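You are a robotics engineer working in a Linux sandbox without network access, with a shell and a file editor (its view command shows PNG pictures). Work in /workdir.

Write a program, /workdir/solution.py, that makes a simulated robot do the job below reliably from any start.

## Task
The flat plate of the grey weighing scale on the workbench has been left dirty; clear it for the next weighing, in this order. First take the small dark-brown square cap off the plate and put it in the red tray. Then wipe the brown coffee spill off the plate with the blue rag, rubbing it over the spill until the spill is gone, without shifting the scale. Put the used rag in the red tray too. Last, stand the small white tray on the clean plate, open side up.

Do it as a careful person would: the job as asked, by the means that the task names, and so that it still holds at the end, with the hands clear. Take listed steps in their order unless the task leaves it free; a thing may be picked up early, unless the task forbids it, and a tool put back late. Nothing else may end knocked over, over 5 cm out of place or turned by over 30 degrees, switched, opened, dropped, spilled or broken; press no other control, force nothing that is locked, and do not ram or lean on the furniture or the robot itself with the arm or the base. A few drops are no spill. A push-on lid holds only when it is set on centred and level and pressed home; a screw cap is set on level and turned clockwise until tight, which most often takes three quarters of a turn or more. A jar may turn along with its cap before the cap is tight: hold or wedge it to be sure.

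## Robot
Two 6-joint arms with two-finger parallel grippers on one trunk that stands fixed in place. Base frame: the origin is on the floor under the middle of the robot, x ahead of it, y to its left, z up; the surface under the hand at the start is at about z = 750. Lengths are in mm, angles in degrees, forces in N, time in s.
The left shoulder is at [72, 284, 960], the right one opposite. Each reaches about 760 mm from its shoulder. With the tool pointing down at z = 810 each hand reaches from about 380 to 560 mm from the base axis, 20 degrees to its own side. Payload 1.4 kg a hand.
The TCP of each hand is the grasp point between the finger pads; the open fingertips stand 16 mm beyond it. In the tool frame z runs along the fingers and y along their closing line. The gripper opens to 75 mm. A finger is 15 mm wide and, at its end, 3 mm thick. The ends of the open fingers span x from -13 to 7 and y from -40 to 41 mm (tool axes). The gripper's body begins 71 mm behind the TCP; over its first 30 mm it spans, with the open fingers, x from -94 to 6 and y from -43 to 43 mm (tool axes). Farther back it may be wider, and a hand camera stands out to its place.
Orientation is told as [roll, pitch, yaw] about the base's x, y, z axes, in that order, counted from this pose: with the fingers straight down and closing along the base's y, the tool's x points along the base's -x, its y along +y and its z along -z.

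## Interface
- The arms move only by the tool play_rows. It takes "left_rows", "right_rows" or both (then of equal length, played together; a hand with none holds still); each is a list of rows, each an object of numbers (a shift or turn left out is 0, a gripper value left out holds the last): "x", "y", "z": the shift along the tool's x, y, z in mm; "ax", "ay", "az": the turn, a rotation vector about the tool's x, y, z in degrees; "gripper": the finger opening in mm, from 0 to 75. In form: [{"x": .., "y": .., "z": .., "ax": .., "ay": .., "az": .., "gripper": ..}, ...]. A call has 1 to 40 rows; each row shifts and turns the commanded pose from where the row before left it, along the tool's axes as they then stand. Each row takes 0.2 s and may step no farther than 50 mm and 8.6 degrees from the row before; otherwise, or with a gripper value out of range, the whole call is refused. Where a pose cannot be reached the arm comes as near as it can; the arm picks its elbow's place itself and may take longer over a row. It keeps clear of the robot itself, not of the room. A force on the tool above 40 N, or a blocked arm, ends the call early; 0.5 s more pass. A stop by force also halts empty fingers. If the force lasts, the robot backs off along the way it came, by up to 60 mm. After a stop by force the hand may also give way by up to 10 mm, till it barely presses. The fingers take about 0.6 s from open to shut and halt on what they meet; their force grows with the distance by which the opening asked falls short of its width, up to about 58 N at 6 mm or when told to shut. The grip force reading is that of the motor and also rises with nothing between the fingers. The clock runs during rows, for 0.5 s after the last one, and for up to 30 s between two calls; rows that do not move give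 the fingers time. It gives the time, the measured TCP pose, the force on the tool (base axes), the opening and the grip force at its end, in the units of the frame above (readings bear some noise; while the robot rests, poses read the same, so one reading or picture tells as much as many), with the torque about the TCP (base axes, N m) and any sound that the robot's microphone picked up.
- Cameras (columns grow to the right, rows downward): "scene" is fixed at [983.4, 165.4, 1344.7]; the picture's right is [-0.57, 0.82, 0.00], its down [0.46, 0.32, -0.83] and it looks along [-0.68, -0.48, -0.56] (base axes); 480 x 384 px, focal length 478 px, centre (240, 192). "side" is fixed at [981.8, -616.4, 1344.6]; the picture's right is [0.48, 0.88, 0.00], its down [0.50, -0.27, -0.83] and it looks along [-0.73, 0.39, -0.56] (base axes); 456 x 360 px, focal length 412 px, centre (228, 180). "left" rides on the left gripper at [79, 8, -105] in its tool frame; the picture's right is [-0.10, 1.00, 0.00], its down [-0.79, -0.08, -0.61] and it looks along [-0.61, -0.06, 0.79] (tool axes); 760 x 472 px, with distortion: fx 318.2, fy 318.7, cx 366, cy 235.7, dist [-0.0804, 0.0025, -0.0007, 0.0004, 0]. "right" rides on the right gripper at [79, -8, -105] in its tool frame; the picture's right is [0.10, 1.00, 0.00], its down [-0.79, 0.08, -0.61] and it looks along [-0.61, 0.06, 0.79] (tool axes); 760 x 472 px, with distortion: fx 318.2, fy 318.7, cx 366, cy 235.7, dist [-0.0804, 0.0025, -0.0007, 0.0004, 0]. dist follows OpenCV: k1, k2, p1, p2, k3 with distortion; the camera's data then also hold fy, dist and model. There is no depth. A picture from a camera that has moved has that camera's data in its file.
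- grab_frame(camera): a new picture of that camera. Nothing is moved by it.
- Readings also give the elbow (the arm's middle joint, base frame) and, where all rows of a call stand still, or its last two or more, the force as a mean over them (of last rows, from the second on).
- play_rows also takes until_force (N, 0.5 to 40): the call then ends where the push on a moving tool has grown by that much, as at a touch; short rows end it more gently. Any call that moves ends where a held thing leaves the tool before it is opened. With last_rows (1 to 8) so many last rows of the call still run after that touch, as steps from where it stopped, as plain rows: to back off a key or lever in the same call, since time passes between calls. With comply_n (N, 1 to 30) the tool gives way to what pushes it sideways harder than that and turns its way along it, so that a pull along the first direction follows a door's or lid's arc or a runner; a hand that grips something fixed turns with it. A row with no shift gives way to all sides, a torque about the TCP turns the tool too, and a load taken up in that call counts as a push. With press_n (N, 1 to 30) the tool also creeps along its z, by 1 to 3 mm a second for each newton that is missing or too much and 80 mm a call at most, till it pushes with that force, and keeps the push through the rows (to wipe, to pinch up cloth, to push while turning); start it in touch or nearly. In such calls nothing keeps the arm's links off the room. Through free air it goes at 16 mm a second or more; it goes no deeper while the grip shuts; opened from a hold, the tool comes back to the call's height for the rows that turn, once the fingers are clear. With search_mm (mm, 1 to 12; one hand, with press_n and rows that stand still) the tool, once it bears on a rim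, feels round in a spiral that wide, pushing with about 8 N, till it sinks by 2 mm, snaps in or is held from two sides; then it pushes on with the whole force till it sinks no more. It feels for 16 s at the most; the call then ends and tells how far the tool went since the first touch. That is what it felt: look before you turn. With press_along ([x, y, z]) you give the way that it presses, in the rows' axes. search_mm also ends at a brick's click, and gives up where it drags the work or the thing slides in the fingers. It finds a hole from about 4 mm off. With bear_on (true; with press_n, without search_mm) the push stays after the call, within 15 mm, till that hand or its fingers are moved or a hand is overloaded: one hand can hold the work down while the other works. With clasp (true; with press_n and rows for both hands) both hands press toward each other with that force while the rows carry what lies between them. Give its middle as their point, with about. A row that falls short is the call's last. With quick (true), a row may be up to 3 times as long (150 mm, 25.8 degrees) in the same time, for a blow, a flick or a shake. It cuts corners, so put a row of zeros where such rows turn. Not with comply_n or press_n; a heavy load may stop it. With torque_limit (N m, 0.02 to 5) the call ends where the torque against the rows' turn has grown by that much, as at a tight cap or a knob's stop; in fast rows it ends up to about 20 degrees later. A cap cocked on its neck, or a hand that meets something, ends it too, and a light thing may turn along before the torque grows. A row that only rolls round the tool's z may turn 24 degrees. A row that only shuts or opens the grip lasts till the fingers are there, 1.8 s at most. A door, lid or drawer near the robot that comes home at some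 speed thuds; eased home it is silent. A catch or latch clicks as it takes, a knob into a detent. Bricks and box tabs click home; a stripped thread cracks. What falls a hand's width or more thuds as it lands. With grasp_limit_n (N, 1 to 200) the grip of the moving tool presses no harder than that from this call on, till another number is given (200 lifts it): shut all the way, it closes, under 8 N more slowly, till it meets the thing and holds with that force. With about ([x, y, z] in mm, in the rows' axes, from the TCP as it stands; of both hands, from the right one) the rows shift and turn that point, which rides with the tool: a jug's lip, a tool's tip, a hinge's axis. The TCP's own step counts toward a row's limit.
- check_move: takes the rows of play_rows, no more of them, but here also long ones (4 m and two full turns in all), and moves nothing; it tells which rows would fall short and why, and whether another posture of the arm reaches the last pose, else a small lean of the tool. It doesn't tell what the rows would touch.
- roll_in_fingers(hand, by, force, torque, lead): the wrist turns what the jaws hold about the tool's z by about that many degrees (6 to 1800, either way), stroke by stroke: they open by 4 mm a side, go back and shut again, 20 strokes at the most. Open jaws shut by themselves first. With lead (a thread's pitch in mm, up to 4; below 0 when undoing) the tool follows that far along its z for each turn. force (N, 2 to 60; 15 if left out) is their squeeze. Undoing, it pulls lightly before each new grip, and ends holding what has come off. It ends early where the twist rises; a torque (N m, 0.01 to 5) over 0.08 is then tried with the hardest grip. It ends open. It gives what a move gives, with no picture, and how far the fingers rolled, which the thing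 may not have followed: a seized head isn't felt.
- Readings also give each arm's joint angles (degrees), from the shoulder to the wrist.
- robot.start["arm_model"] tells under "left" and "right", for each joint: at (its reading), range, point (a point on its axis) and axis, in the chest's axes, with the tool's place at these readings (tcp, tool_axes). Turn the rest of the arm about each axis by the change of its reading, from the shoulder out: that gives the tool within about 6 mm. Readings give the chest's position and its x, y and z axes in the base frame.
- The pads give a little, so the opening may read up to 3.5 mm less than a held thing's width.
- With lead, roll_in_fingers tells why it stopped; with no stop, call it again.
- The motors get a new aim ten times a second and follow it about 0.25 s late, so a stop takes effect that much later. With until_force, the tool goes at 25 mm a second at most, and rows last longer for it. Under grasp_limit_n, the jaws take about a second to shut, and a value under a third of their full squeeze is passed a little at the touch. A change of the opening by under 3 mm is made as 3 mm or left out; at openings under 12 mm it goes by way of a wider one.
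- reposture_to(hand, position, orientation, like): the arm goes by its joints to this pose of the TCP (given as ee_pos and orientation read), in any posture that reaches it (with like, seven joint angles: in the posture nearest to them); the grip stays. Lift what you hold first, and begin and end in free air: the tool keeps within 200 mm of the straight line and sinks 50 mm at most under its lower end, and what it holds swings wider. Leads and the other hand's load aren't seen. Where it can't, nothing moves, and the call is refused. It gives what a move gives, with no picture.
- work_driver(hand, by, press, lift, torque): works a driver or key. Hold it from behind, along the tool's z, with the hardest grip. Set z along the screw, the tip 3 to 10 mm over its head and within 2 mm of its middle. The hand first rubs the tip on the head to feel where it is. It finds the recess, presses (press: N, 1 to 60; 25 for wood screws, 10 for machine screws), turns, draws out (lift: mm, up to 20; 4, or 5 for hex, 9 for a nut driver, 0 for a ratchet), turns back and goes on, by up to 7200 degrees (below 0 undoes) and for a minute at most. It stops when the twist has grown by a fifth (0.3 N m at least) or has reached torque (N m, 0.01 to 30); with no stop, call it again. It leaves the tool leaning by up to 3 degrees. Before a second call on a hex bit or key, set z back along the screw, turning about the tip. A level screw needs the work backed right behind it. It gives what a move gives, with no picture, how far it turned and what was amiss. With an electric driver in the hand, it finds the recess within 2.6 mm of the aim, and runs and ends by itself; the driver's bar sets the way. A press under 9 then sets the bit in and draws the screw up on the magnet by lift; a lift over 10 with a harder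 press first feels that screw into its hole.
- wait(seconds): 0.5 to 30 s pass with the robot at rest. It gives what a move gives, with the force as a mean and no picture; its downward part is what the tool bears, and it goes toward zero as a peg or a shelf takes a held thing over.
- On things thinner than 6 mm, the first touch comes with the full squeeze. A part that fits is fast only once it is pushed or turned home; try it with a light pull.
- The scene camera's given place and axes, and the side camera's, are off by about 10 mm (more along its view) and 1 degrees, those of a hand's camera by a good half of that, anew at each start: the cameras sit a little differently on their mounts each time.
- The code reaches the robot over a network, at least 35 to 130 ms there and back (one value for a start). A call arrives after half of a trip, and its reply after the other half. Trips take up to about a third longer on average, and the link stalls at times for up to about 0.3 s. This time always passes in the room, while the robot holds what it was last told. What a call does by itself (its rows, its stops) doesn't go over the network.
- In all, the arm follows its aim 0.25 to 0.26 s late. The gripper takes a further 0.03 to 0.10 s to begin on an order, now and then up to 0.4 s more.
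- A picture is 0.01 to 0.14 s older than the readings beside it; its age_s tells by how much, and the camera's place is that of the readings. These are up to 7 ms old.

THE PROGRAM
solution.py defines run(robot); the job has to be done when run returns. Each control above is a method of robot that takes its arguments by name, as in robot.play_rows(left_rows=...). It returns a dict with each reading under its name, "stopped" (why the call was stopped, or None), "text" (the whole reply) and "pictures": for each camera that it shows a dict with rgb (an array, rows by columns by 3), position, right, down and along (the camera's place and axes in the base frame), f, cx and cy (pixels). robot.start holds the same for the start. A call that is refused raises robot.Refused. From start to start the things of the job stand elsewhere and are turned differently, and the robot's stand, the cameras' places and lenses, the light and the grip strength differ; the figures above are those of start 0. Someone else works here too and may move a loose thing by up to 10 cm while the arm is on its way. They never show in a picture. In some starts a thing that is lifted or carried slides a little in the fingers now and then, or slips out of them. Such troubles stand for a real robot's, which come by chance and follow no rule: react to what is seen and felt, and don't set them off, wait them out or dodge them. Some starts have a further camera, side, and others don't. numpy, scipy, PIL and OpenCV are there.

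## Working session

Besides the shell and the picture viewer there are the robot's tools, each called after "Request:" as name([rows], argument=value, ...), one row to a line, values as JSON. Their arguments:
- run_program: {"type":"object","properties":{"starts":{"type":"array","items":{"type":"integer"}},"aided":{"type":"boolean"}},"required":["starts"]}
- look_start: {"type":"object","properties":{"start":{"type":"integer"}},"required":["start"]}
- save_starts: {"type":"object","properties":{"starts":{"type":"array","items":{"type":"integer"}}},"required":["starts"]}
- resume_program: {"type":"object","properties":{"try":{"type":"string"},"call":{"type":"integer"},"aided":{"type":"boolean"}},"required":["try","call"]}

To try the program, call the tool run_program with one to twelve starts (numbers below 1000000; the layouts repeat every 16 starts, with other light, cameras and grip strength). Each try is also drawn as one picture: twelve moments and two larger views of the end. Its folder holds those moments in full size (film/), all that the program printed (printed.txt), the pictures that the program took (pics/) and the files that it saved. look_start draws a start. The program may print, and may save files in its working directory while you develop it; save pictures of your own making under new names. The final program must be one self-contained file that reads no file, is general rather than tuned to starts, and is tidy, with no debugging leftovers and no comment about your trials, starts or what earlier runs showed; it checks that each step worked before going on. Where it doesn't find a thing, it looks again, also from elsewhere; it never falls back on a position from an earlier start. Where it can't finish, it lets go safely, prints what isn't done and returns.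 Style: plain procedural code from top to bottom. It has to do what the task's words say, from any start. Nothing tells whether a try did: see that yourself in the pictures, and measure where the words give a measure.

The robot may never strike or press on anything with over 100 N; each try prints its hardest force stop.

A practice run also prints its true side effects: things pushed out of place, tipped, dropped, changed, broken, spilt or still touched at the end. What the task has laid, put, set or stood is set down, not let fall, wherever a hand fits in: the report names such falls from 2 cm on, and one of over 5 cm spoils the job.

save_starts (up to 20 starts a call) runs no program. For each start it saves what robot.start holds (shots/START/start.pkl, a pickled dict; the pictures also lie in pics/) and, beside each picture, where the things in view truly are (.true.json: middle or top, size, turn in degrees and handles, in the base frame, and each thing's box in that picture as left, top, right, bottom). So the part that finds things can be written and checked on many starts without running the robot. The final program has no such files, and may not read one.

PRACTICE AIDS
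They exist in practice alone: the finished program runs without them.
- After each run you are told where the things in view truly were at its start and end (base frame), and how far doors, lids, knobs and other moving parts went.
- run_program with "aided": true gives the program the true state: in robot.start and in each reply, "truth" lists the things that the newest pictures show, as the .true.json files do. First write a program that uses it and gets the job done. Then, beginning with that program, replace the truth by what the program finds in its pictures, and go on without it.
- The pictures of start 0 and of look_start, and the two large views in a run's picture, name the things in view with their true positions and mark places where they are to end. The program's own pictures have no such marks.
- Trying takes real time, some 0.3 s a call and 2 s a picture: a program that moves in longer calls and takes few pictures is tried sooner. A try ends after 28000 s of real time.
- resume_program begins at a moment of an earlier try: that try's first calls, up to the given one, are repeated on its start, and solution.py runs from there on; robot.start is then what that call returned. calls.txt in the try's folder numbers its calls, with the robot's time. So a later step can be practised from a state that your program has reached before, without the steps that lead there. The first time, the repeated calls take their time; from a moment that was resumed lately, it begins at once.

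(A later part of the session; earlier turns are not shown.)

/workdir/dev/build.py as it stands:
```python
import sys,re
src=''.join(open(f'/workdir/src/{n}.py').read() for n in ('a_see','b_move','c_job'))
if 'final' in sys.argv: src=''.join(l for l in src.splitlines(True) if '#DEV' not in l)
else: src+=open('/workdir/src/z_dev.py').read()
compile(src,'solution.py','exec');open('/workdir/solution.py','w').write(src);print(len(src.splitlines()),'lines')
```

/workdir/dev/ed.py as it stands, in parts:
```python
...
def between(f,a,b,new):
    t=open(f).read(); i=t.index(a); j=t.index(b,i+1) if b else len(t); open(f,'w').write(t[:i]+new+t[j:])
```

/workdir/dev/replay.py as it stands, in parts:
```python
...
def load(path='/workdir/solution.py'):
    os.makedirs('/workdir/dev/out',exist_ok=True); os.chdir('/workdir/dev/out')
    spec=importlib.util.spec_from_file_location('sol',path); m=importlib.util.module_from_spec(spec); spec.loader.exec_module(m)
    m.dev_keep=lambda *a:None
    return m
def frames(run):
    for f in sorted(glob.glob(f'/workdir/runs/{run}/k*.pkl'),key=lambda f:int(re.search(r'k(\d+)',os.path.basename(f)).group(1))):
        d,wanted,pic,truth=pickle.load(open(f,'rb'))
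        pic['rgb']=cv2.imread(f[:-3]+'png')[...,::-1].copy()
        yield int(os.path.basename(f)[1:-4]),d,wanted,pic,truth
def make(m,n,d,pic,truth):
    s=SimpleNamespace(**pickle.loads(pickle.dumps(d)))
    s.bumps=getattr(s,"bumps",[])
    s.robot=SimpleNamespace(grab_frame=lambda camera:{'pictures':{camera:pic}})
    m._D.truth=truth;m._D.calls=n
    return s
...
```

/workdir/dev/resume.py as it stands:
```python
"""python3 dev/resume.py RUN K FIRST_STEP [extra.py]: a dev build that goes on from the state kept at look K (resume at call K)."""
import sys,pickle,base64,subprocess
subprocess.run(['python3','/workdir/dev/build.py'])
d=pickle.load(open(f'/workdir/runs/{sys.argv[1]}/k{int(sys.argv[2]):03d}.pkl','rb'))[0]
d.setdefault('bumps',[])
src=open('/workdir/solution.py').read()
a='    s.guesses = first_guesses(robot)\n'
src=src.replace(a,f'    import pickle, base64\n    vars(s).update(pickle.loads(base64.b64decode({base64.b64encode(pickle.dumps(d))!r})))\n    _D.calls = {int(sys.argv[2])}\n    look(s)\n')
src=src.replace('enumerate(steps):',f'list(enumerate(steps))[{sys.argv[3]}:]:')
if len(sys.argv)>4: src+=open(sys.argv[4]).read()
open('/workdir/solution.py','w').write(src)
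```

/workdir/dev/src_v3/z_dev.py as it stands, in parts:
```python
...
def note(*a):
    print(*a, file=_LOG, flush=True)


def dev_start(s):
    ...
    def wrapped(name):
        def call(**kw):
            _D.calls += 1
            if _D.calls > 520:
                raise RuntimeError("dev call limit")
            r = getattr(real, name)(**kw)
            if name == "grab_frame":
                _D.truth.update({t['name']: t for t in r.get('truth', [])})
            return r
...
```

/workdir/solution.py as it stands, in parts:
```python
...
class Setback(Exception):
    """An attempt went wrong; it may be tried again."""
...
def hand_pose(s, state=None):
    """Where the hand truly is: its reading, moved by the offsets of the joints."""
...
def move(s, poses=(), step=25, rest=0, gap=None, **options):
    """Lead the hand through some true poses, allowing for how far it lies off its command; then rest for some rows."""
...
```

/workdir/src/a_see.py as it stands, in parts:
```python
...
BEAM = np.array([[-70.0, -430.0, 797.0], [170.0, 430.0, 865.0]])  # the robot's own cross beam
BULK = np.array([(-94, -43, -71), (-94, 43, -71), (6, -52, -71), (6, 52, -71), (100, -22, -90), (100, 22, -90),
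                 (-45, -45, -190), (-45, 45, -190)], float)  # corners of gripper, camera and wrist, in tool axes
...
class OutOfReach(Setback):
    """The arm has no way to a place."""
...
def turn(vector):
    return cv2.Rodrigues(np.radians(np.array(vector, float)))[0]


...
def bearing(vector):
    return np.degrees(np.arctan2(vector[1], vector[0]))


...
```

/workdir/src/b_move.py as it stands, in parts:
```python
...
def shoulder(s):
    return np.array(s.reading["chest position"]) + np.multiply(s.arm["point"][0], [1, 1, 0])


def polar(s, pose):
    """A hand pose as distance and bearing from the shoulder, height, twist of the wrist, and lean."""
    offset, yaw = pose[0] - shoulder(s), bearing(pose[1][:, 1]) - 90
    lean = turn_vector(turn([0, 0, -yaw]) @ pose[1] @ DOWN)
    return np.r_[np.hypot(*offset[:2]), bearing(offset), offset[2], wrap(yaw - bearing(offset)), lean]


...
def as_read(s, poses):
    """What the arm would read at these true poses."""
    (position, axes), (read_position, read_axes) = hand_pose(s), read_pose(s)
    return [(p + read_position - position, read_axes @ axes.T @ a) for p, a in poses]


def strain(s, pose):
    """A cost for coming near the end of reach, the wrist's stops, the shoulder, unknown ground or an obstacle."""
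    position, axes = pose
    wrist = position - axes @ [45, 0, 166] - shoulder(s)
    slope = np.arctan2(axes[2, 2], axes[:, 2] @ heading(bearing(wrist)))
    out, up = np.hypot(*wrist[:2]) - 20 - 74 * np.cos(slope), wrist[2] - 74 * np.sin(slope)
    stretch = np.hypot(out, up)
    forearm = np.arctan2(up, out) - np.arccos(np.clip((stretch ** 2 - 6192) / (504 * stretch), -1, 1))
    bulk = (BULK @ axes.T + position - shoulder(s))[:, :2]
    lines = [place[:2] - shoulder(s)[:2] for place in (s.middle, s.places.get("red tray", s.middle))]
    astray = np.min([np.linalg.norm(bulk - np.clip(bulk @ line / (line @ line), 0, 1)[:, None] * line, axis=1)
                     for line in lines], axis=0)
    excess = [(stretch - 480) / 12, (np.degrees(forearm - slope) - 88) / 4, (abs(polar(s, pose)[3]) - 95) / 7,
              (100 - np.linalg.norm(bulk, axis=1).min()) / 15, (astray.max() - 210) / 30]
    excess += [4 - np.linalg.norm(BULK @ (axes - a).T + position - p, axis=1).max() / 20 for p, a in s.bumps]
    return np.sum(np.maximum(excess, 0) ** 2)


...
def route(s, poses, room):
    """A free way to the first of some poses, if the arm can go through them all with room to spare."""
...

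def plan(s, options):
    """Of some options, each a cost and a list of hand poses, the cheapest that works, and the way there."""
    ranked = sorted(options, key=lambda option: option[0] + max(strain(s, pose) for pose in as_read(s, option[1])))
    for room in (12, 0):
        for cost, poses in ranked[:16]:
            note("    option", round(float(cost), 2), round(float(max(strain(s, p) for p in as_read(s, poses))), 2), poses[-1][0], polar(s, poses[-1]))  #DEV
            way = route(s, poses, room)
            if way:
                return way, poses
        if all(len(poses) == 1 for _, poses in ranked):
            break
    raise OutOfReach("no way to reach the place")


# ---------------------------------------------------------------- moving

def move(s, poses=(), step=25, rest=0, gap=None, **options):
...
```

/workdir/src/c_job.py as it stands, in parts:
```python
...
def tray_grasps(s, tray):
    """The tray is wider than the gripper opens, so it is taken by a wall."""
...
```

```bash
cd /workdir && cat > dev/beamdist.py <<'E'
import sys,re,numpy as np
sys.path.insert(0,'/workdir/dev')
from replay import *
m=load()
for run in sys.argv[1:]:
    sh=np.array([72.2,284.1,960.1]);out=[];step=''
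    for l in open(f'/workdir/runs/{run}/log.txt'):
        if l.startswith('====='): step=l[6:20]
        g=re.match(r'\s+\[(\d+)\] \S+ move \[(.*?)\] \[(.*?)\]',l)
        if not g: continue
        p=np.array(g[2].split(),float);t=np.array(g[3].split(),float)
        az=m.bearing(p-sh);ax=m.turn([0,0,az+t[0]])@m.turn(t[1:])@m.DOWN
        pts=m.BULK@ax.T+p
        d=np.linalg.norm(pts-np.clip(pts,*m.BEAM),axis=1)
        out.append((round(d.min(),1),int(d.argmin()),g[1],step,p,t))
    print(run)
    for o in sorted(out,key=lambda o:o[0])[:6]: print('  ',*o)
E
python3 dev/beamdist.py 019_start33 017_start65 019_start81 016_start17 013_start1 019_start34 019_start50
cat > dev/t1.py <<'E'
import sys;sys.path.insert(0,'/workdir/dev')
from replay import *
m=load()
for n,d,w,pic,truth in frames('019_start81'):
    if n==207:
        s=make(m,n,d,pic,truth)
        opts=m.tray_grasps(s,s.places['white tray'])
        r=sorted(((c+max(m.strain(s,p) for p in m.as_read(s,ps)),c,ps) for c,ps in opts),key=lambda o:o[0])
        for i,(t,c,ps) in enumerate(r[:70]):
            pts=m.BULK@ps[1][1].T+ps[1][0]
            print(i,round(t,1),round(c,1),ps[1][0],m.polar(s,ps[1])[3:],round(np.linalg.norm(pts-np.clip(pts,*m.BEAM),axis=1).min()))
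E
python3 dev/t1.py
```

```text
019_start33
   13.1 4 170 wipe the plate [253.8 127.  787.8] [-6.6  0.   0.2  0. ]
   13.3 4 169 wipe the plate [254.  126.5 788.1] [-6.7  0.   0.1  0. ]
   13.9 2 137 wipe the plate [209.4 388.6 785.8] [-72.1   3.2  11.1   0.3]
   20.2 2 136 wipe the plate [212.2 354.2 786.8] [-60.2   0.6  11.8   0.1]
   20.2 2 155 wipe the plate [212.1 353.6 787.4] [-60.8   0.3  12.4   0. ]
   20.4 2 134 wipe the plate [212.2 353.4 797.9] [-59.8   0.6  11.6   0.1]
017_start65
   12.2 4 138 wipe the plate [253.6 130.7 786.5] [-7.  -0.1  0.4 -0. ]
   13.8 4 137 wipe the plate [255.  129.2 788.2] [-7.1  0.   0.3  0. ]
   14.6 2 124 wipe the plate [209.5 390.4 786.8] [-71.1   2.9  10.2   0.3]
   21.1 2 106 wipe the plate [213.4 389.  786.5] [-69.6   1.2  11.4   0.1]
   23.1 2 121 wipe the plate [214.3 357.4 797.1] [-59.8   0.5  11.5   0. ]
   23.7 2 103 wipe the plate [214.6 360.  797.9] [-60.5   0.5  11.6   0.1]
019_start81
   11.8 4 146 wipe the plate [252.  132.  786.5] [-7.5 -0.   0.2 -0. ]
   12.0 4 145 wipe the plate [251.3 131.2 786.7] [-7.3  0.1  0.2  0. ]
   15.6 4 144 wipe the plate [253.5 128.5 791.6] [-7.3  0.4 -0.5 -0. ]
   19.9 2 111 wipe the plate [210.3 358.6 788.4] [-60.7   0.5  12.3   0. ]
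   20.0 2 112 wipe the plate [210.3 359.  788. ] [-60.8   0.4  12.3   0. ]
   21.0 2 110 wipe the plate [211.5 357.6 797.2] [-60.    0.3  11.7   0. ]
016_start17
   14.1 4 125 wipe the plate [259.1 132.  787.3] [-8.  -0.1  0.4 -0. ]
   15.3 4 124 wipe the plate [259.9 131.3 788.9] [-7.9 -0.1  0.1 -0. ]
   33.7 5 45 put the cap in [240.  105.3 775.1] [87.5 -0.3 22.7 -0.1]
   33.8 4 126 wipe the plate [257.  134.8 806.4] [-8.3 -0.2  1.2 -0. ]
   36.6 5 43 put the cap in [238.6 106.3 778.1] [87.7  0.2 22.8  0. ]
   37.3 5 44 put the cap in [238.3 105.  778. ] [88.1  0.  23.5  0. ]
013_start1
   3.9 5 158 wipe the plate [264.4 125.3 771.3] [76.9  0.2  1.7  0. ]
   6.6 5 157 wipe the plate [268.1 124.7 772. ] [76.9  0.   0.8  0. ]
   6.9 5 156 wipe the plate [268.6 124.8 772.5] [76.9 -0.1  0.7 -0. ]
   13.4 5 154 wipe the plate [269.6 123.9 785.9] [76.7 -0.2  0.3 -0. ]
   15.1 4 169 wipe the plate [262.7 141.7 787.3] [-10.3   0.    0.1   0. ]
   15.4 4 168 wipe the plate [263.2 140.9 788.3] [-10.1   0.2  -0.2  -0. ]
019_start34
   0.0 2 101 wipe the plate [ 206.7 -366.4  784.5] [24.3 -0.3  0.  -0. ]
   0.0 2 103 wipe the plate [ 204.  -366.9  780.3] [24.7  0.1  0.3  0. ]
   0.0 2 104 wipe the plate [ 203.3 -365.5  780.8] [24.7  0.2  0.6  0. ]
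   0.0 2 105 wipe the plate [ 204.5 -366.1  781.7] [24.6  0.   0.2  0. ]
   0.0 2 106 wipe the plate [ 210.1 -368.3  771.9] [24.5 -0.4 -0.8  0. ]
   0.0 2 107 wipe the plate [ 209.9 -368.3  767.3] [24.5 -0.5 -0.7  0. ]
019_start50
   0.0 4 75 wipe the plate [ 216.7 -384.8  767.3] [25.2  0.  -0.2 -0. ]
   0.0 4 76 wipe the plate [ 216.9 -385.2  766.7] [25.3 -0.1 -0.2  0. ]
   0.0 4 77 wipe the plate [ 216.3 -386.6  766.5] [25.9 -0.4  0.1 -0. ]
   1.8 2 73 wipe the plate [ 217.  -384.9  781.2] [25.2  0.  -0.3 -0. ]
   3.7 5 48 put the cap in [ 222.7 -259.5  778.6] [74.6 -0.2  0.1 -0. ]
   3.7 5 49 put the cap in [ 222.1 -259.9  778.1] [74.8 -0.2  0.4 -0. ]
0 4.1 3.6 [ 96.1 482.1 772.5] [-89.6   0.   -0.   -0. ] 2
1 4.6 4.2 [ 81.7 484.8 774.8] [-94.1   0.   12.    0. ] 2
2 5.3 3.3 [ 84.3 484.3 772.5] [86.7 -0.   0.  -0. ] 2
3 6.0 5.0 [110.5 479.3 773.6] [-85.1   0.  -12.   -0. ] 2
4 6.1 5.1 [ 66.8 487.7 776.2] [-98.8   0.   22.    0. ] 0
5 6.3 4.3 [ 69.8 487.1 773.6] [ 82.2  -0.  -12.    0. ] 2
6 6.4 3.5 [ 66.6 487.7 772.5] [81.2 -0.   0.  -0. ] 6
7 6.9 4.4 [ 98.6 481.6 774.8] [91.2 -0.  12.  -0. ] 2
8 7.5 5.7 [108.1 479.7 773.9] [-85.9   0.  -22.   -0. ] 5
9 7.5 6.3 [ 56.8 489.6 773.8] [ 78.2  -0.  -32.    0. ] 0
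10 7.5 4.1 [ 80.9 485.  774.8] [85.6 -0.  12.  -0. ] 6
11 7.5 5.6 [ 54.6 490.  773.9] [ 77.5  -0.  -22.    0. ] 3
12 7.7 5.0 [ 52.1 490.5 773.6] [ 76.8  -0.  -12.    0. ] 6
13 8.1 4.1 [ 48.9 491.1 772.5] [75.9 -0.   0.  -0. ] 9
14 8.5 5.1 [ 90.4 483.1 773.9] [-91.4   0.  -22.   -0. ] 8
15 9.0 4.3 [ 63.3 488.3 774.8] [80.2 -0.  12.  -0. ] 9
16 9.1 5.8 [113.5 478.7 776.2] [95.8 -0.  22.  -0. ] 2
17 9.4 5.1 [ 95.8 482.1 776.2] [90.3 -0.  22.  -0. ] 5
18 9.5 6.4 [105.9 480.2 773.8] [-86.6   0.  -32.   -0. ] 7
19 10.5 4.7 [ 78.2 485.5 776.2] [84.8 -0.  22.  -0. ] 8
20 10.5 4.4 [ 43.  492.2 772.5] [-105.9    0.    -0.    -0. ] 2
21 11.0 5.0 [116.7 556.5 776.2] [-88.4   0.   22.    0. ] 71
22 11.5 4.5 [ 57.5 489.4 773.6] [-101.6    0.   -12.    -0. ] 3
23 11.6 4.8 [ 72.7 486.5 773.9] [-96.9   0.  -22.   -0. ] 10
24 11.7 5.7 [ 88.2 483.6 773.8] [-92.1   0.  -32.   -0. ] 11
25 12.0 4.4 [113.9 557.  774.8] [-89.   0.  12.   0.] 74
26 12.1 4.8 [ 99.  559.9 776.2] [-92.3   0.   22.    0. ] 74
27 12.4 4.2 [128.2 554.3 772.5] [-85.8   0.   -0.   -0. ] 74
28 12.4 5.0 [ 60.5 488.9 776.2] [79.3 -0.  22.  -0. ] 12
29 12.5 6.5 [142.  551.6 773.8] [ 97.2  -0.  -32.    0. ] 63
30 13.1 5.7 [124.3 555.  773.8] [ 93.3  -0.  -32.    0. ] 66
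31 13.2 3.6 [110.6 557.7 772.5] [-89.7   0.   -0.   -0. ] 72
32 13.2 4.1 [ 96.2 560.4 774.8] [-92.9   0.   12.    0. ] 72
33 13.3 5.8 [139.8 552.1 774. ] [ 96.7  -0.  -22.    0. ] 65
34 13.7 5.1 [145.9 497.8 774.8] [12.6 -0.  12.  -0. ] 19
35 13.9 5.1 [ 81.3 563.3 776.2] [-96.2   0.   22.    0. ] 71
36 14.0 5.1 [122.1 555.5 774. ] [ 92.8  -0.  -22.    0. ] 68
37 14.1 5.4 [106.7 558.4 773.8] [ 89.4  -0.  -32.    0. ] 69
38 14.2 5.1 [137.3 552.5 773.6] [ 96.2  -0.  -12.    0. ] 68
39 14.5 3.3 [ 92.9 561.1 772.5] [-93.7   0.   -0.   -0. ] 71
40 15.0 4.4 [119.7 555.9 773.6] [ 92.3  -0.  -12.    0. ] 71
41 15.1 4.3 [134.1 553.2 772.5] [95.5 -0.   0.  -0. ] 71
42 15.3 4.8 [104.4 558.8 773.9] [ 88.9  -0.  -22.    0. ] 72
43 15.3 4.4 [ 78.5 563.8 774.8] [-96.8   0.   12.    0. ] 72
44 15.8 5.5 [ 70.5 487.  773.8] [-97.6   0.  -32.   -0. ] 14
45 15.9 5.0 [125.  554.9 773.6] [-86.5   0.  -12.   -0. ] 72
46 15.9 5.7 [ 89.  561.8 773.8] [ 85.5  -0.  -32.    0. ] 73
47 16.0 3.6 [116.4 556.5 772.5] [91.6 -0.   0.  -0. ] 74
48 16.3 5.0 [148.6 511.6 774.8] [11.9 -0.  12.  -0. ] 19
49 16.4 4.1 [102.  559.3 773.6] [ 88.4  -0.  -12.    0. ] 74
50 16.5 5.2 [ 55.  489.9 773.9] [-102.3    0.   -22.    -0. ] 12
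51 16.9 4.4 [107.4 558.3 773.6] [-90.5   0.  -12.   -0. ] 72
52 16.9 3.6 [ 75.2 564.5 772.5] [-97.5   0.   -0.   -0. ] 75
53 17.0 5.8 [ 63.6 566.7 776.2] [-100.1    0.    22.     0. ] 73
54 17.0 5.2 [ 39.8 492.8 773.6] [-106.8    0.   -12.    -0. ] 6
55 17.2 5.0 [ 86.8 562.2 773.9] [ 85.  -0. -22.   0.] 75
56 17.5 3.3 [ 98.8 559.9 772.5] [87.6 -0.   0.  -0. ] 78
57 18.2 6.3 [ 71.3 565.2 773.8] [ 81.6  -0.  -32.    0. ] 76
58 18.4 4.3 [ 84.3 562.7 773.6] [ 84.4  -0.  -12.    0. ] 78
59 18.4 12.1 [ 45.6 491.7 774.8] [74.9 -0.  12.  -0. ] 12
60 18.6 12.2 [131.6 553.6 774.8] [-85.1   0.   12.    0. ] 71
61 18.6 5.1 [130.8 553.8 774.8] [94.7 -0.  12.  -0. ] 74
62 18.6 5.2 [ 60.9 567.2 774.8] [-100.7    0.    12.     0. ] 75
63 18.6 5.7 [122.6 555.4 774. ] [-87.1   0.  -22.   -0. ] 73
64 18.9 4.2 [ 89.7 561.7 773.6] [-94.4   0.  -12.   -0. ] 75
65 19.4 14.5 [134.3 553.1 776.2] [-84.5   0.   22.    0. ] 68
66 19.6 5.7 [ 69.1 565.6 773.9] [ 81.1  -0.  -22.    0. ] 78
67 19.6 5.7 [146.4 500.6 776.2] [12.5 -0.  22.  -0. ] 33
68 19.7 3.5 [ 81.1 563.3 772.5] [83.7 -0.   0.  -0. ] 81
69 19.7 4.4 [113.1 557.2 774.8] [90.8 -0.  12.  -0. ] 78
```

```bash
cd /workdir && python3 - <<'E'
import sys; sys.path.insert(0,'dev'); from ed import *
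sub(B,'''    bulk = (BULK @ axes.T + position - shoulder(s))[:, :2]
''','''    corners = BULK @ axes.T + position
    bulk = (corners - shoulder(s))[:, :2]
''')
sub(B,'''(100 - np.linalg.norm(bulk, axis=1).min()) / 15, (astray.max() - 210) / 30]
    excess += [4 - np.linalg.norm(BULK @ (axes - a).T + position - p, axis=1).max() / 20 for p, a in s.bumps]''',
'''(100 - np.linalg.norm(bulk, axis=1).min()) / 15, (astray.max() - 210) / 30,
              (12 - np.linalg.norm(corners - np.clip(corners, *BEAM), axis=1).min()) / 3]
    excess += [4 - np.linalg.norm(corners - BULK @ a.T - p, axis=1).max() / 20 for p, a in s.bumps]''')
between(B,'def plan(s, options):','# ---------------------------------------------------------------- moving','''def plan(s, options):
    """Of some options, each a cost and a list of hand poses, the cheapest that works, and the way there."""
    options = [(cost + max(strain(s, pose) for pose in as_read(s, poses)), poses) for cost, poses in options]
    options.sort(key=lambda option: option[0])
    options = options[:16] + [option for option in options[16:64] if option[0] < options[0][0] + 15]
    for first in range(0, len(options), 16):
        for room in (12, 0) if len(options[0][1]) > 1 else (0,):
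            for cost, poses in options[first:first + 16]:
                note("    option", round(float(cost), 2), poses[-1][0], polar(s, poses[-1]))  #DEV
                way = route(s, poses, room)
                if way:
                    return way, poses
    raise OutOfReach("no way to reach the place")


''')
sub(Z,'_D.calls > 520','_D.calls > 1200')
E
python3 dev/resume.py 019_start81 207 3
```

```text
1423 lines
```

Request:
resume_program(try="019_start81", call=207, aided=true)

```text
start 81: the program ran to its end; ended at 338 s after 48 calls; force stops 0; side effects: none; picture: runs/020_start81/film.png
truly, at the start (base frame, mm): square bottle cap middle [205.0, 300.0, 781.0], turned 61.0 degrees; reject tray middle [247.0, 124.0, 767.0], turned -48.0 degrees; cleaning rag middle [375.0, 245.0, 751.0], its own corners [[261.0, 242.0, 751.0], [374.0, 134.0, 751.0], [485.0, 245.0, 753.0], [371.0, 354.0, 751.0]], 100% lying open; weighing tray middle [55.0, 501.0, 760.0], turned -7.0 degrees; kitchen scale pan top [204.0, 345.0, 768.0], turned -45.0 degrees; kitchen scale middle [191.0, 332.0, 759.0], turned -45.0 degrees; kitchen scale tare button middle [169.0, 233.0, 769.0], slid to -0.0 (shut 0.0, open 2.0); middle press air lever middle [145.0, 614.0, 794.0], turned to 0.0 degrees (shut 90.0, open 0.0); right press trigger middle [583.0, 192.0, 785.0], slid to -0.0 (shut 0.0, open 3.0); wand stem middle [483.0, 574.0, 763.0], turned 20.0 degrees; wand stem middle [458.0, 616.0, 763.0], turned -68.0 degrees
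truly, at the end (base frame, mm): square bottle cap middle [226.0, 104.0, 767.0], turned 134.0 degrees; reject tray middle [247.0, 124.0, 767.0], turned -48.0 degrees; cleaning rag middle [252.0, 124.0, 768.0], its own corners [[178.0, 125.0, 755.0], [265.0, 76.0, 755.0], [324.0, 108.0, 763.0], [211.0, 163.0, 756.0]], 31% lying open; weighing tray middle [219.0, 344.0, 778.0], turned -90.0 degrees; kitchen scale pan top [204.0, 345.0, 768.0], turned -45.0 degrees; kitchen scale middle [191.0, 332.0, 759.0], turned -45.0 degrees; kitchen scale tare button middle [169.0, 233.0, 769.0], slid to -0.0 (shut 0.0, open 2.0); staking pin middle [563.0, 265.0, 796.0], slid to -0.0 (shut 0.0, open 6.0); right press trigger middle [583.0, 192.0, 785.0], slid to -0.0 (shut 0.0, open 3.0); wand stem middle [483.0, 574.0, 763.0], turned 20.0 degrees; staking pin middle [657.0, 170.0, 796.0], slid to -0.0 (shut 0.0, open 6.0); wand stem middle [458.0, 616.0, 763.0], turned -68.0 degrees; parts tray middle [488.0, 615.0, 762.0], turned -48.0 degrees; middle press air lever middle [145.0, 614.0, 794.0], turned to 0.0 degrees (shut 90.0, open 0.0); wand stem middle [452.0, 645.0, 763.0], turned -61.0 degrees; wand stem middle [514.0, 631.0, 763.0], turned 39.0 degrees
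truly, parts that move: kitchen scale tare button slides from 0 (shut) to 2 (open) mm: -0 at the start, -0 to -0 on the way, -0 at the end; middle press air lever turns from 90 (shut) to 0 (open) degrees: 0 at the start, 0 to 0 on the way, 0 at the end; right press trigger slides from 0 (shut) to 3 (open) mm: -0 at the start, -0 to -0 on the way, -0 at the end; staking pin slides from 0 (shut) to 6 (open) mm: -0 at the start, -0 to -0 on the way, -0 at the end
Done: cap and rag are in the red tray, and the white tray stands on the clean plate.
```

```bash
cd /workdir && cat > dev/inject.py <<'E'


# practice only: let each carried thing fall once, somewhere on its way
_follow = follow
_pending = {"cap", "rag", "white tray"}
_rng = None
_skip = {}


def follow(s, way):
    global _rng
    if _rng is None:
        _rng = np.random.default_rng(int(np.sum(s.robot.start["pictures"]["scene"]["rgb"][::7, ::7])) + SEED)
        _skip["rag"] = _rng.choice([0, 0, 99])
    if s.held in _pending and len(way) > 2 and not (s.held == "rag" and _skip["rag"] and not s.wiped):
        _pending.discard(s.held)
        part = way[:max(1, int(round(len(way) * _rng.uniform(0.25, 0.95))))]
        for first in range(0, len(part), 2):
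            move(s, part[first:first + 2])
        note("INJECT", s.held, len(part), len(way), hand_pose(s)[0])
        print("inject", s.held, len(part), len(way))
        try:
            move(s, rest=3, gap=60 if s.held != "white tray" else 40)
            move(s, rest=3, gap=0 if s.held != "cap" else 10)
        except Setback:
            pass
        s.reading = dict(s.reading, **{s.hand + "_grip_force": 0.0})
        raise Setback("the held thing left the tool")
    _follow(s, way)
E
python3 dev/build.py && (echo "SEED = 0"; cat dev/inject.py) >> solution.py && python3 -c "compile(open('/workdir/solution.py').read(),'s','exec')"
```

```text
1423 lines
```

Request:
run_program(starts=[3,4,5,6,17,18], aided=true)

```text
start 3: the program ran to its end; ended at 300 s after 229 calls; force stops 0; side effects: none; picture: runs/021_start3/film.png
truly, at the start (base frame, mm): square bottle cap middle [395.0, -285.0, 781.0], turned -101.0 degrees; reject tray middle [270.0, -235.0, 767.0], turned -180.0 degrees; cleaning rag middle [258.0, -388.0, 751.0], its own corners [[337.0, -306.0, 751.0], [180.0, -309.0, 751.0], [181.0, -466.0, 753.0], [338.0, -463.0, 751.0]], 100% lying open; weighing tray middle [629.0, -341.0, 760.0], turned -75.0 degrees; kitchen scale pan top [450.0, -338.0, 768.0], turned -180.0 degrees; kitchen scale tare button middle [395.0, -234.0, 769.0], slid to -0.0 (shut 0.0, open 2.0); kitchen scale middle [450.0, -320.0, 759.0], turned -180.0 degrees; staking pin middle [139.0, -535.0, 796.0], slid to -0.0 (shut 0.0, open 6.0); right press trigger middle [73.0, -498.0, 785.0], slid to -0.0 (shut 0.0, open 3.0)
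truly, at the end (base frame, mm): square bottle cap middle [314.0, -215.0, 769.0], turned 154.0 degrees; reject tray middle [270.0, -235.0, 767.0], turned 180.0 degrees; cleaning rag middle [274.0, -248.0, 771.0], its own corners [[357.0, -227.0, 785.0], [236.0, -219.0, 757.0], [240.0, -286.0, 769.0], [320.0, -282.0, 755.0]], 36% lying open; weighing tray middle [452.0, -334.0, 778.0], turned 1.0 degrees; kitchen scale pan top [450.0, -338.0, 768.0], turned -180.0 degrees; kitchen scale middle [450.0, -320.0, 759.0], turned -180.0 degrees; kitchen scale tare button middle [395.0, -234.0, 769.0], slid to -0.0 (shut 0.0, open 2.0); wand stem middle [414.0, -697.0, 763.0], turned -115.0 degrees; middle press air lever middle [682.0, -486.0, 794.0], turned to 0.0 degrees (shut 90.0, open 0.0); wand stem middle [462.0, -710.0, 763.0], turned 157.0 degrees; parts tray middle [440.0, -730.0, 762.0], turned 177.0 degrees; wand stem middle [487.0, -726.0, 763.0], turned 164.0 degrees; wand stem middle [433.0, -760.0, 763.0], turned -96.0 degrees; hex key middle [590.0, -720.0, 752.0], turned -100.0 degrees; right press trigger middle [73.0, -498.0, 785.0], slid to -0.0 (shut 0.0, open 3.0); flocked tip middle [272.0, -780.0, 757.0], turned 71.0 degrees
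truly, parts that move: kitchen scale tare button slides from 0 (shut) to 2 (open) mm: -0 at the start, -0 to -0 on the way, -0 at the end; staking pin slides from 0 (shut) to 6 (open) mm: -0 at the start, -0 to -0 on the way, -0 at the end; right press trigger slides from 0 (shut) to 3 (open) mm: -0 at the start, -0 to -0 on the way, -0 at the end; middle press air lever turns from 90 (shut) to 0 (open) degrees: 0 at the start, 0 to 0 on the way, 0 at the end; middle press trigger slides from 0 (shut) to 3 (open) mm: -0 at the start, -0 to -0 on the way, -0 at the end
inject cap 3 5
Setback while trying to put the cap in the red tray: the held thing left the tool
inject rag 2 6
Setback while trying to wipe the plate and put the rag in the red tray: the held thing left the tool
inject white tray 4 5
Setback while trying to stand the white tray on the plate: the held thing left the tool
Done: cap and rag are in the red tray, and the white tray stands on the clean plate.

start 4: the program ran to its end; ended at 343 s after 275 calls; force stops 0; side effects: none; picture: runs/021_start4/film.png
truly, at the start (base frame, mm): square bottle cap middle [394.0, -319.0, 781.0], turned 60.0 degrees; reject tray middle [253.0, -241.0, 767.0], turned 178.0 degrees; cleaning rag middle [257.0, -388.0, 751.0], its own corners [[337.0, -306.0, 751.0], [180.0, -309.0, 751.0], [180.0, -466.0, 753.0], [338.0, -463.0, 751.0]], 100% lying open; weighing tray middle [623.0, -237.0, 760.0], turned 129.0 degrees; kitchen scale pan top [450.0, -338.0, 768.0], turned 180.0 degrees; kitchen scale middle [450.0, -320.0, 759.0], turned 180.0 degrees; kitchen scale tare button middle [395.0, -234.0, 769.0], slid to -0.0 (shut 0.0, open 2.0); right press trigger middle [73.0, -498.0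, 785.0], slid to -0.0 (shut 0.0, open 3.0); wand stem middle [414.0, -698.0, 763.0], turned -115.0 degrees; wand stem middle [462.0, -710.0, 763.0], turned 157.0 degrees; parts tray middle [440.0, -730.0, 762.0], turned 177.0 degrees; middle press air lever middle [682.0, -487.0, 794.0], turned to 0.0 degrees (shut 90.0, open 0.0); wand stem middle [486.0, -726.0, 763.0], turned 164.0 degrees
truly, at the end (base frame, mm): square bottle cap middle [253.0, -212.0, 767.0], turned -177.0 degrees; reject tray middle [253.0, -241.0, 767.0], turned 178.0 degrees; cleaning rag middle [247.0, -251.0, 769.0], its own corners [[259.0, -220.0, 787.0], [191.0, -217.0, 771.0], [235.0, -268.0, 755.0], [303.0, -251.0, 755.0]], 28% lying open; weighing tray middle [450.0, -332.0, 778.0], turned -180.0 degrees; kitchen scale pan top [450.0, -338.0, 768.0], turned 180.0 degrees; kitchen scale middle [450.0, -320.0, 759.0], turned 180.0 degrees; kitchen scale tare button middle [395.0, -234.0, 769.0], slid to -0.0 (shut 0.0, open 2.0); wand stem middle [414.0, -698.0, 763.0], turned -115.0 degrees; middle press air lever middle [682.0, -487.0, 794.0], turned to 0.0 degrees (shut 90.0, open 0.0); wand stem middle [462.0, -710.0, 763.0], turned 157.0 degrees; parts tray middle [440.0, -730.0, 762.0], turned 177.0 degrees; wand stem middle [486.0, -726.0, 763.0], turned 164.0 degrees; wand stem middle [432.0, -760.0, 763.0], turned -96.0 degrees; hex key middle [590.0, -720.0, 752.0], turned -100.0 degrees; right press trigger middle [73.0, -498.0, 785.0], slid to -0.0 (shut 0.0, open 3.0); tip tray middle [265.0, -800.0, 757.0], turned -90.0 degrees
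truly, parts that move: kitchen scale tare button slides from 0 (shut) to 2 (open) mm: -0 at the start, -0 to -0 on the way, -0 at the end; right press trigger slides from 0 (shut) to 3 (open) mm: -0 at the start, -0 to -0 on the way, -0 at the end; middle press air lever turns from 90 (shut) to 0 (open) degrees: 0 at the start, 0 to 0 on the way, 0 at the end; staking pin slides from 0 (shut) to 6 (open) mm: -0 at the start, -0 to -0 on the way, -0 at the end; middle press trigger slides from 0 (shut) to 3 (open) mm: -0 at the start, -0 to -0 on the way, -0 at the end
inject cap 3 8
Setback while trying to put the cap in the red tray: the held thing left the tool
inject rag 4 6
Setback while trying to wipe the plate and put the rag in the red tray: the held thing left the tool
inject white tray 6 7
Setback while trying to stand the white tray on the plate: the held thing left the tool
Done: cap and rag are in the red tray, and the white tray stands on the clean plate.

start 5: the program ran to its end; ended at 374 s after 275 calls; force stops 0; side effects: none; picture: runs/021_start5/film.png
truly, at the start (base frame, mm): square bottle cap middle [402.0, -313.0, 781.0], turned -84.0 degrees; reject tray middle [270.0, -235.0, 767.0], turned 180.0 degrees; cleaning rag middle [257.0, -388.0, 751.0], its own corners [[337.0, -306.0, 751.0], [180.0, -309.0, 751.0], [180.0, -466.0, 753.0], [338.0, -463.0, 751.0]], 100% lying open; weighing tray middle [608.0, -435.0, 760.0], turned 98.0 degrees; kitchen scale pan top [450.0, -338.0, 768.0], turned 180.0 degrees; kitchen scale tare button middle [395.0, -234.0, 769.0], slid to -0.0 (shut 0.0, open 2.0); kitchen scale middle [450.0, -320.0, 759.0], turned 180.0 degrees; staking pin middle [139.0, -535.0, 796.0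], slid to -0.0 (shut 0.0, open 6.0); right press trigger middle [73.0, -498.0, 785.0], slid to -0.0 (shut 0.0, open 3.0); staking pin middle [5.0, -535.0, 796.0], slid to -0.0 (shut 0.0, open 6.0)
truly, at the end (base frame, mm): square bottle cap middle [238.0, -259.0, 767.0], turned -136.0 degrees; reject tray middle [270.0, -235.0, 767.0], turned 180.0 degrees; cleaning rag middle [258.0, -218.0, 774.0], its own corners [[294.0, -184.0, 755.0], [270.0, -237.0, 768.0], [257.0, -250.0, 756.0], [289.0, -232.0, 764.0]], 17% lying open; weighing tray middle [450.0, -339.0, 778.0], turned 180.0 degrees; kitchen scale pan top [450.0, -338.0, 768.0], turned 180.0 degrees; kitchen scale tare button middle [395.0, -234.0, 769.0], slid to -0.0 (shut 0.0, open 2.0); kitchen scale middle [450.0, -320.0, 759.0], turned 180.0 degrees; staking pin middle [139.0, -535.0, 796.0], slid to -0.0 (shut 0.0, open 6.0); right press trigger middle [73.0, -498.0, 785.0], slid to -0.0 (shut 0.0, open 3.0); middle press air lever middle [682.0, -487.0, 794.0], turned to 0.0 degrees (shut 90.0, open 0.0)
truly, parts that move: kitchen scale tare button slides from 0 (shut) to 2 (open) mm: -0 at the start, -0 to -0 on the way, -0 at the end; staking pin slides from 0 (shut) to 6 (open) mm: -0 at the start, -0 to -0 on the way, -0 at the end; right press trigger slides from 0 (shut) to 3 (open) mm: -0 at the start, -0 to -0 on the way, -0 at the end; middle press air lever turns from 90 (shut) to 0 (open) degrees: 0 at the start, 0 to 0 on the way, 0 at the end
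inject cap 3 6
Setback while trying to put the cap in the red tray: the held thing left the tool
inject rag 3 6
Setback while trying to wipe the plate and put the rag in the red tray: the held thing left the tool
Setback while trying to wipe the plate and put the rag in the red tray: the rag has moved
inject white tray 2 6
Setback while trying to stand the white tray on the plate: the held thing left the tool
Done: cap and rag are in the red tray, and the white tray stands on the clean plate.

start 6: the program ran to its end; ended at 329 s after 256 calls; force stops 0; side effects: none; picture: runs/021_start6/film.png
truly, at the start (base frame, mm): square bottle cap middle [411.0, -293.0, 781.0], turned 136.0 degrees; reject tray middle [270.0, -235.0, 767.0], turned -180.0 degrees; cleaning rag middle [258.0, -388.0, 751.0], its own corners [[337.0, -306.0, 751.0], [180.0, -309.0, 751.0], [181.0, -466.0, 753.0], [338.0, -463.0, 751.0]], 100% lying open; weighing tray middle [621.0, -370.0, 760.0], turned -9.0 degrees; kitchen scale pan top [450.0, -338.0, 768.0], turned -180.0 degrees; kitchen scale tare button middle [395.0, -234.0, 769.0], slid to -0.0 (shut 0.0, open 2.0); kitchen scale middle [450.0, -320.0, 759.0], turned -180.0 degrees; right press trigger middle [73.0, -498.0, 785.0], slid to -0.0 (shut 0.0, open 3.0); wand stem middle [414.0, -697.0, 763.0], turned -115.0 degrees; wand stem middle [462.0, -710.0, 763.0], turned 157.0 degrees
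truly, at the end (base frame, mm): square bottle cap middle [315.0, -232.0, 767.0], turned 163.0 degrees; reject tray middle [270.0, -235.0, 767.0], turned 180.0 degrees; cleaning rag middle [245.0, -242.0, 771.0], its own corners [[256.0, -286.0, 755.0], [247.0, -252.0, 755.0], [240.0, -229.0, 755.0], [233.0, -204.0, 756.0]], 21% lying open; weighing tray middle [451.0, -338.0, 778.0], turned 0.0 degrees; kitchen scale pan top [450.0, -338.0, 768.0], turned -180.0 degrees; kitchen scale tare button middle [395.0, -234.0, 769.0], slid to -0.0 (shut 0.0, open 2.0); kitchen scale middle [450.0, -320.0, 759.0], turned -180.0 degrees; right press trigger middle [73.0, -498.0, 785.0], slid to -0.0 (shut 0.0, open 3.0); middle press air lever middle [682.0, -486.0, 794.0], turned to 0.0 degrees (shut 90.0, open 0.0)
truly, parts that move: kitchen scale tare button slides from 0 (shut) to 2 (open) mm: -0 at the start, -0 to -0 on the way, -0 at the end; right press trigger slides from 0 (shut) to 3 (open) mm: -0 at the start, -0 to -0 on the way, -0 at the end; middle press air lever turns from 90 (shut) to 0 (open) degrees: 0 at the start, 0 to 0 on the way, 0 at the end; staking pin slides from 0 (shut) to 6 (open) mm: -0 at the start, -0 to -0 on the way, -0 at the end
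inject cap 4 6
Setback while trying to put the cap in the red tray: the held thing left the tool
inject rag 5 6
Setback while trying to wipe the plate and put the rag in the red tray: the held thing left the tool
Setback while trying to stand the white tray on the plate: the white tray has gone
inject white tray 5 7
Setback while trying to stand the white tray on the plate: the held thing left the tool
Done: cap and rag are in the red tray, and the white tray stands on the clean plate.

start 17: the program ran to its end; ended at 423 s after 300 calls; force stops 0; side effects: none; picture: runs/021_start17/film.png
truly, at the start (base frame, mm): square bottle cap middle [205.0, 300.0, 781.0], turned 61.0 degrees; reject tray middle [247.0, 124.0, 767.0], turned -48.0 degrees; cleaning rag middle [375.0, 245.0, 751.0], its own corners [[261.0, 242.0, 751.0], [374.0, 134.0, 751.0], [485.0, 245.0, 753.0], [371.0, 354.0, 751.0]], 100% lying open; weighing tray middle [55.0, 501.0, 760.0], turned -7.0 degrees; kitchen scale pan top [204.0, 345.0, 768.0], turned -45.0 degrees; kitchen scale middle [191.0, 332.0, 759.0], turned -45.0 degrees; kitchen scale tare button middle [169.0, 233.0, 769.0], slid to -0.0 (shut 0.0, open 2.0); middle press air lever middle [145.0, 614.0, 794.0], turned to 0.0 degrees (shut 90.0, open 0.0); wand stem middle [483.0, 574.0, 763.0], turned 20.0 degrees
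truly, at the end (base frame, mm): square bottle cap middle [230.0, 108.0, 767.0], turned 133.0 degrees; reject tray middle [247.0, 124.0, 767.0], turned -48.0 degrees; cleaning rag middle [247.0, 141.0, 766.0], its own corners [[239.0, 209.0, 762.0], [297.0, 103.0, 767.0], [314.0, 112.0, 759.0], [247.0, 189.0, 755.0]], 33% lying open; weighing tray middle [221.0, 350.0, 778.0], turned -90.0 degrees; kitchen scale pan top [204.0, 345.0, 768.0], turned -45.0 degrees; kitchen scale middle [191.0, 332.0, 759.0], turned -45.0 degrees; kitchen scale tare button middle [169.0, 233.0, 769.0], slid to -0.0 (shut 0.0, open 2.0); staking pin middle [563.0, 265.0, 796.0], slid to -0.0 (shut 0.0, open 6.0); wand stem middle [483.0, 574.0, 763.0], turned 20.0 degrees; wand stem middle [458.0, 616.0, 763.0], turned -68.0 degrees; parts tray middle [488.0, 615.0, 762.0], turned -48.0 degrees; right press trigger middle [583.0, 192.0, 785.0], slid to -0.0 (shut 0.0, open 3.0); middle press air lever middle [145.0, 614.0, 794.0], turned to 0.0 degrees (shut 90.0, open 0.0); wand stem middle [452.0, 645.0, 763.0], turned -61.0 degrees; wand stem middle [514.0, 631.0, 763.0], turned 39.0 degrees; flocked tip middle [641.0, 532.0, 757.0], turned -154.0 degrees
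truly, parts that move: kitchen scale tare button slides from 0 (shut) to 2 (open) mm: -0 at the start, -0 to -0 on the way, -0 at the end; middle press air lever turns from 90 (shut) to 0 (open) degrees: 0 at the start, 0 to 0 on the way, 0 at the end; right press trigger slides from 0 (shut) to 3 (open) mm: -0 at the start, -0 to -0 on the way, -0 at the end; staking pin slides from 0 (shut) to 6 (open) mm: -0 at the start, -0 to -0 on the way, -0 at the end
inject cap 2 8
Setback while trying to put the cap in the red tray: the held thing left the tool
inject rag 5 6
Setback while trying to wipe the plate and put the rag in the red tray: the held thing left the tool
inject white tray 9 12
Setback while trying to stand the white tray on the plate: the held thing left the tool
Done: cap and rag are in the red tray, and the white tray stands on the clean plate.

start 18: the program ran to its end; ended at 229 s after 180 calls; force stops 1, the hardest at 44 N; side effects: none; picture: runs/021_start18/film.png
truly, at the start (base frame, mm): square bottle cap middle [365.0, -314.0, 781.0], turned -4.0 degrees; reject tray middle [220.0, -235.0, 767.0], turned 180.0 degrees; cleaning rag middle [207.0, -388.0, 751.0], its own corners [[287.0, -306.0, 751.0], [130.0, -309.0, 751.0], [130.0, -466.0, 753.0], [288.0, -463.0, 751.0]], 100% lying open; weighing tray middle [620.0, -405.0, 760.0], turned 49.0 degrees; kitchen scale pan top [400.0, -338.0, 768.0], turned 180.0 degrees; kitchen scale tare button middle [345.0, -234.0, 769.0], slid to -0.0 (shut 0.0, open 2.0); kitchen scale middle [400.0, -320.0, 759.0], turned 180.0 degrees; right press trigger middle [23.0, -498.0, 785.0], slid to -0.0 (shut 0.0, open 3.0); middle press air lever middle [632.0, -487.0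, 794.0], turned to 0.0 degrees (shut 90.0, open 0.0)
truly, at the end (base frame, mm): square bottle cap middle [355.0, -264.0, 781.0], turned -4.0 degrees; reject tray middle [220.0, -235.0, 767.0], turned 180.0 degrees; cleaning rag middle [207.0, -388.0, 751.0], its own corners [[287.0, -306.0, 751.0], [130.0, -309.0, 751.0], [130.0, -466.0, 753.0], [288.0, -463.0, 751.0]], 100% lying open; weighing tray middle [620.0, -405.0, 760.0], turned 49.0 degrees; kitchen scale pan top [400.0, -338.0, 768.0], turned 180.0 degrees; kitchen scale tare button middle [345.0, -234.0, 769.0], slid to -0.0 (shut 0.0, open 2.0); kitchen scale middle [400.0, -320.0, 759.0], turned 180.0 degrees; middle press air lever middle [632.0, -487.0, 794.0], turned to 0.0 degrees (shut 90.0, open 0.0); right press trigger middle [23.0, -498.0, 785.0], slid to -0.0 (shut 0.0, open 3.0); wand stem middle [364.0, -698.0, 763.0], turned -115.0 degrees
truly, parts that move: kitchen scale tare button slides from 0 (shut) to 2 (open) mm: -0 at the start, -0 to -0 on the way, -0 at the end; right press trigger slides from 0 (shut) to 3 (open) mm: -0 at the start, -0 to -0 on the way, -0 at the end; middle press air lever turns from 90 (shut) to 0 (open) degrees: 0 at the start, 0 to 0 on the way, 0 at the end; staking pin slides from 0 (shut) to 6 (open) mm: -0 at the start, -0 to -0 on the way, -0 at the end; middle press trigger slides from 0 (shut) to 3 (open) mm: -0 at the start, -0 to -0 on the way, -0 at the end
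Setback while trying to put the cap in the red tray: something is in the way
inject cap 1 3
While drawing back: the held thing left the tool
Setback while trying to put the cap in the red tray: the cap does not stay put
Setback while trying to put the cap in the red tray: something is in the way
Setback while trying to put the cap in the red tray: something is in the way
Setback while trying to put the cap in the red tray: stopped in row 1 (right hand): the force on the tool passed its limit at 44 N (the readings are from after the stop); the commanded pose is now the measured one
Not done: put the cap in the red tray; wipe the plate and put the rag in the red tray; stand the white tray on the plate
```

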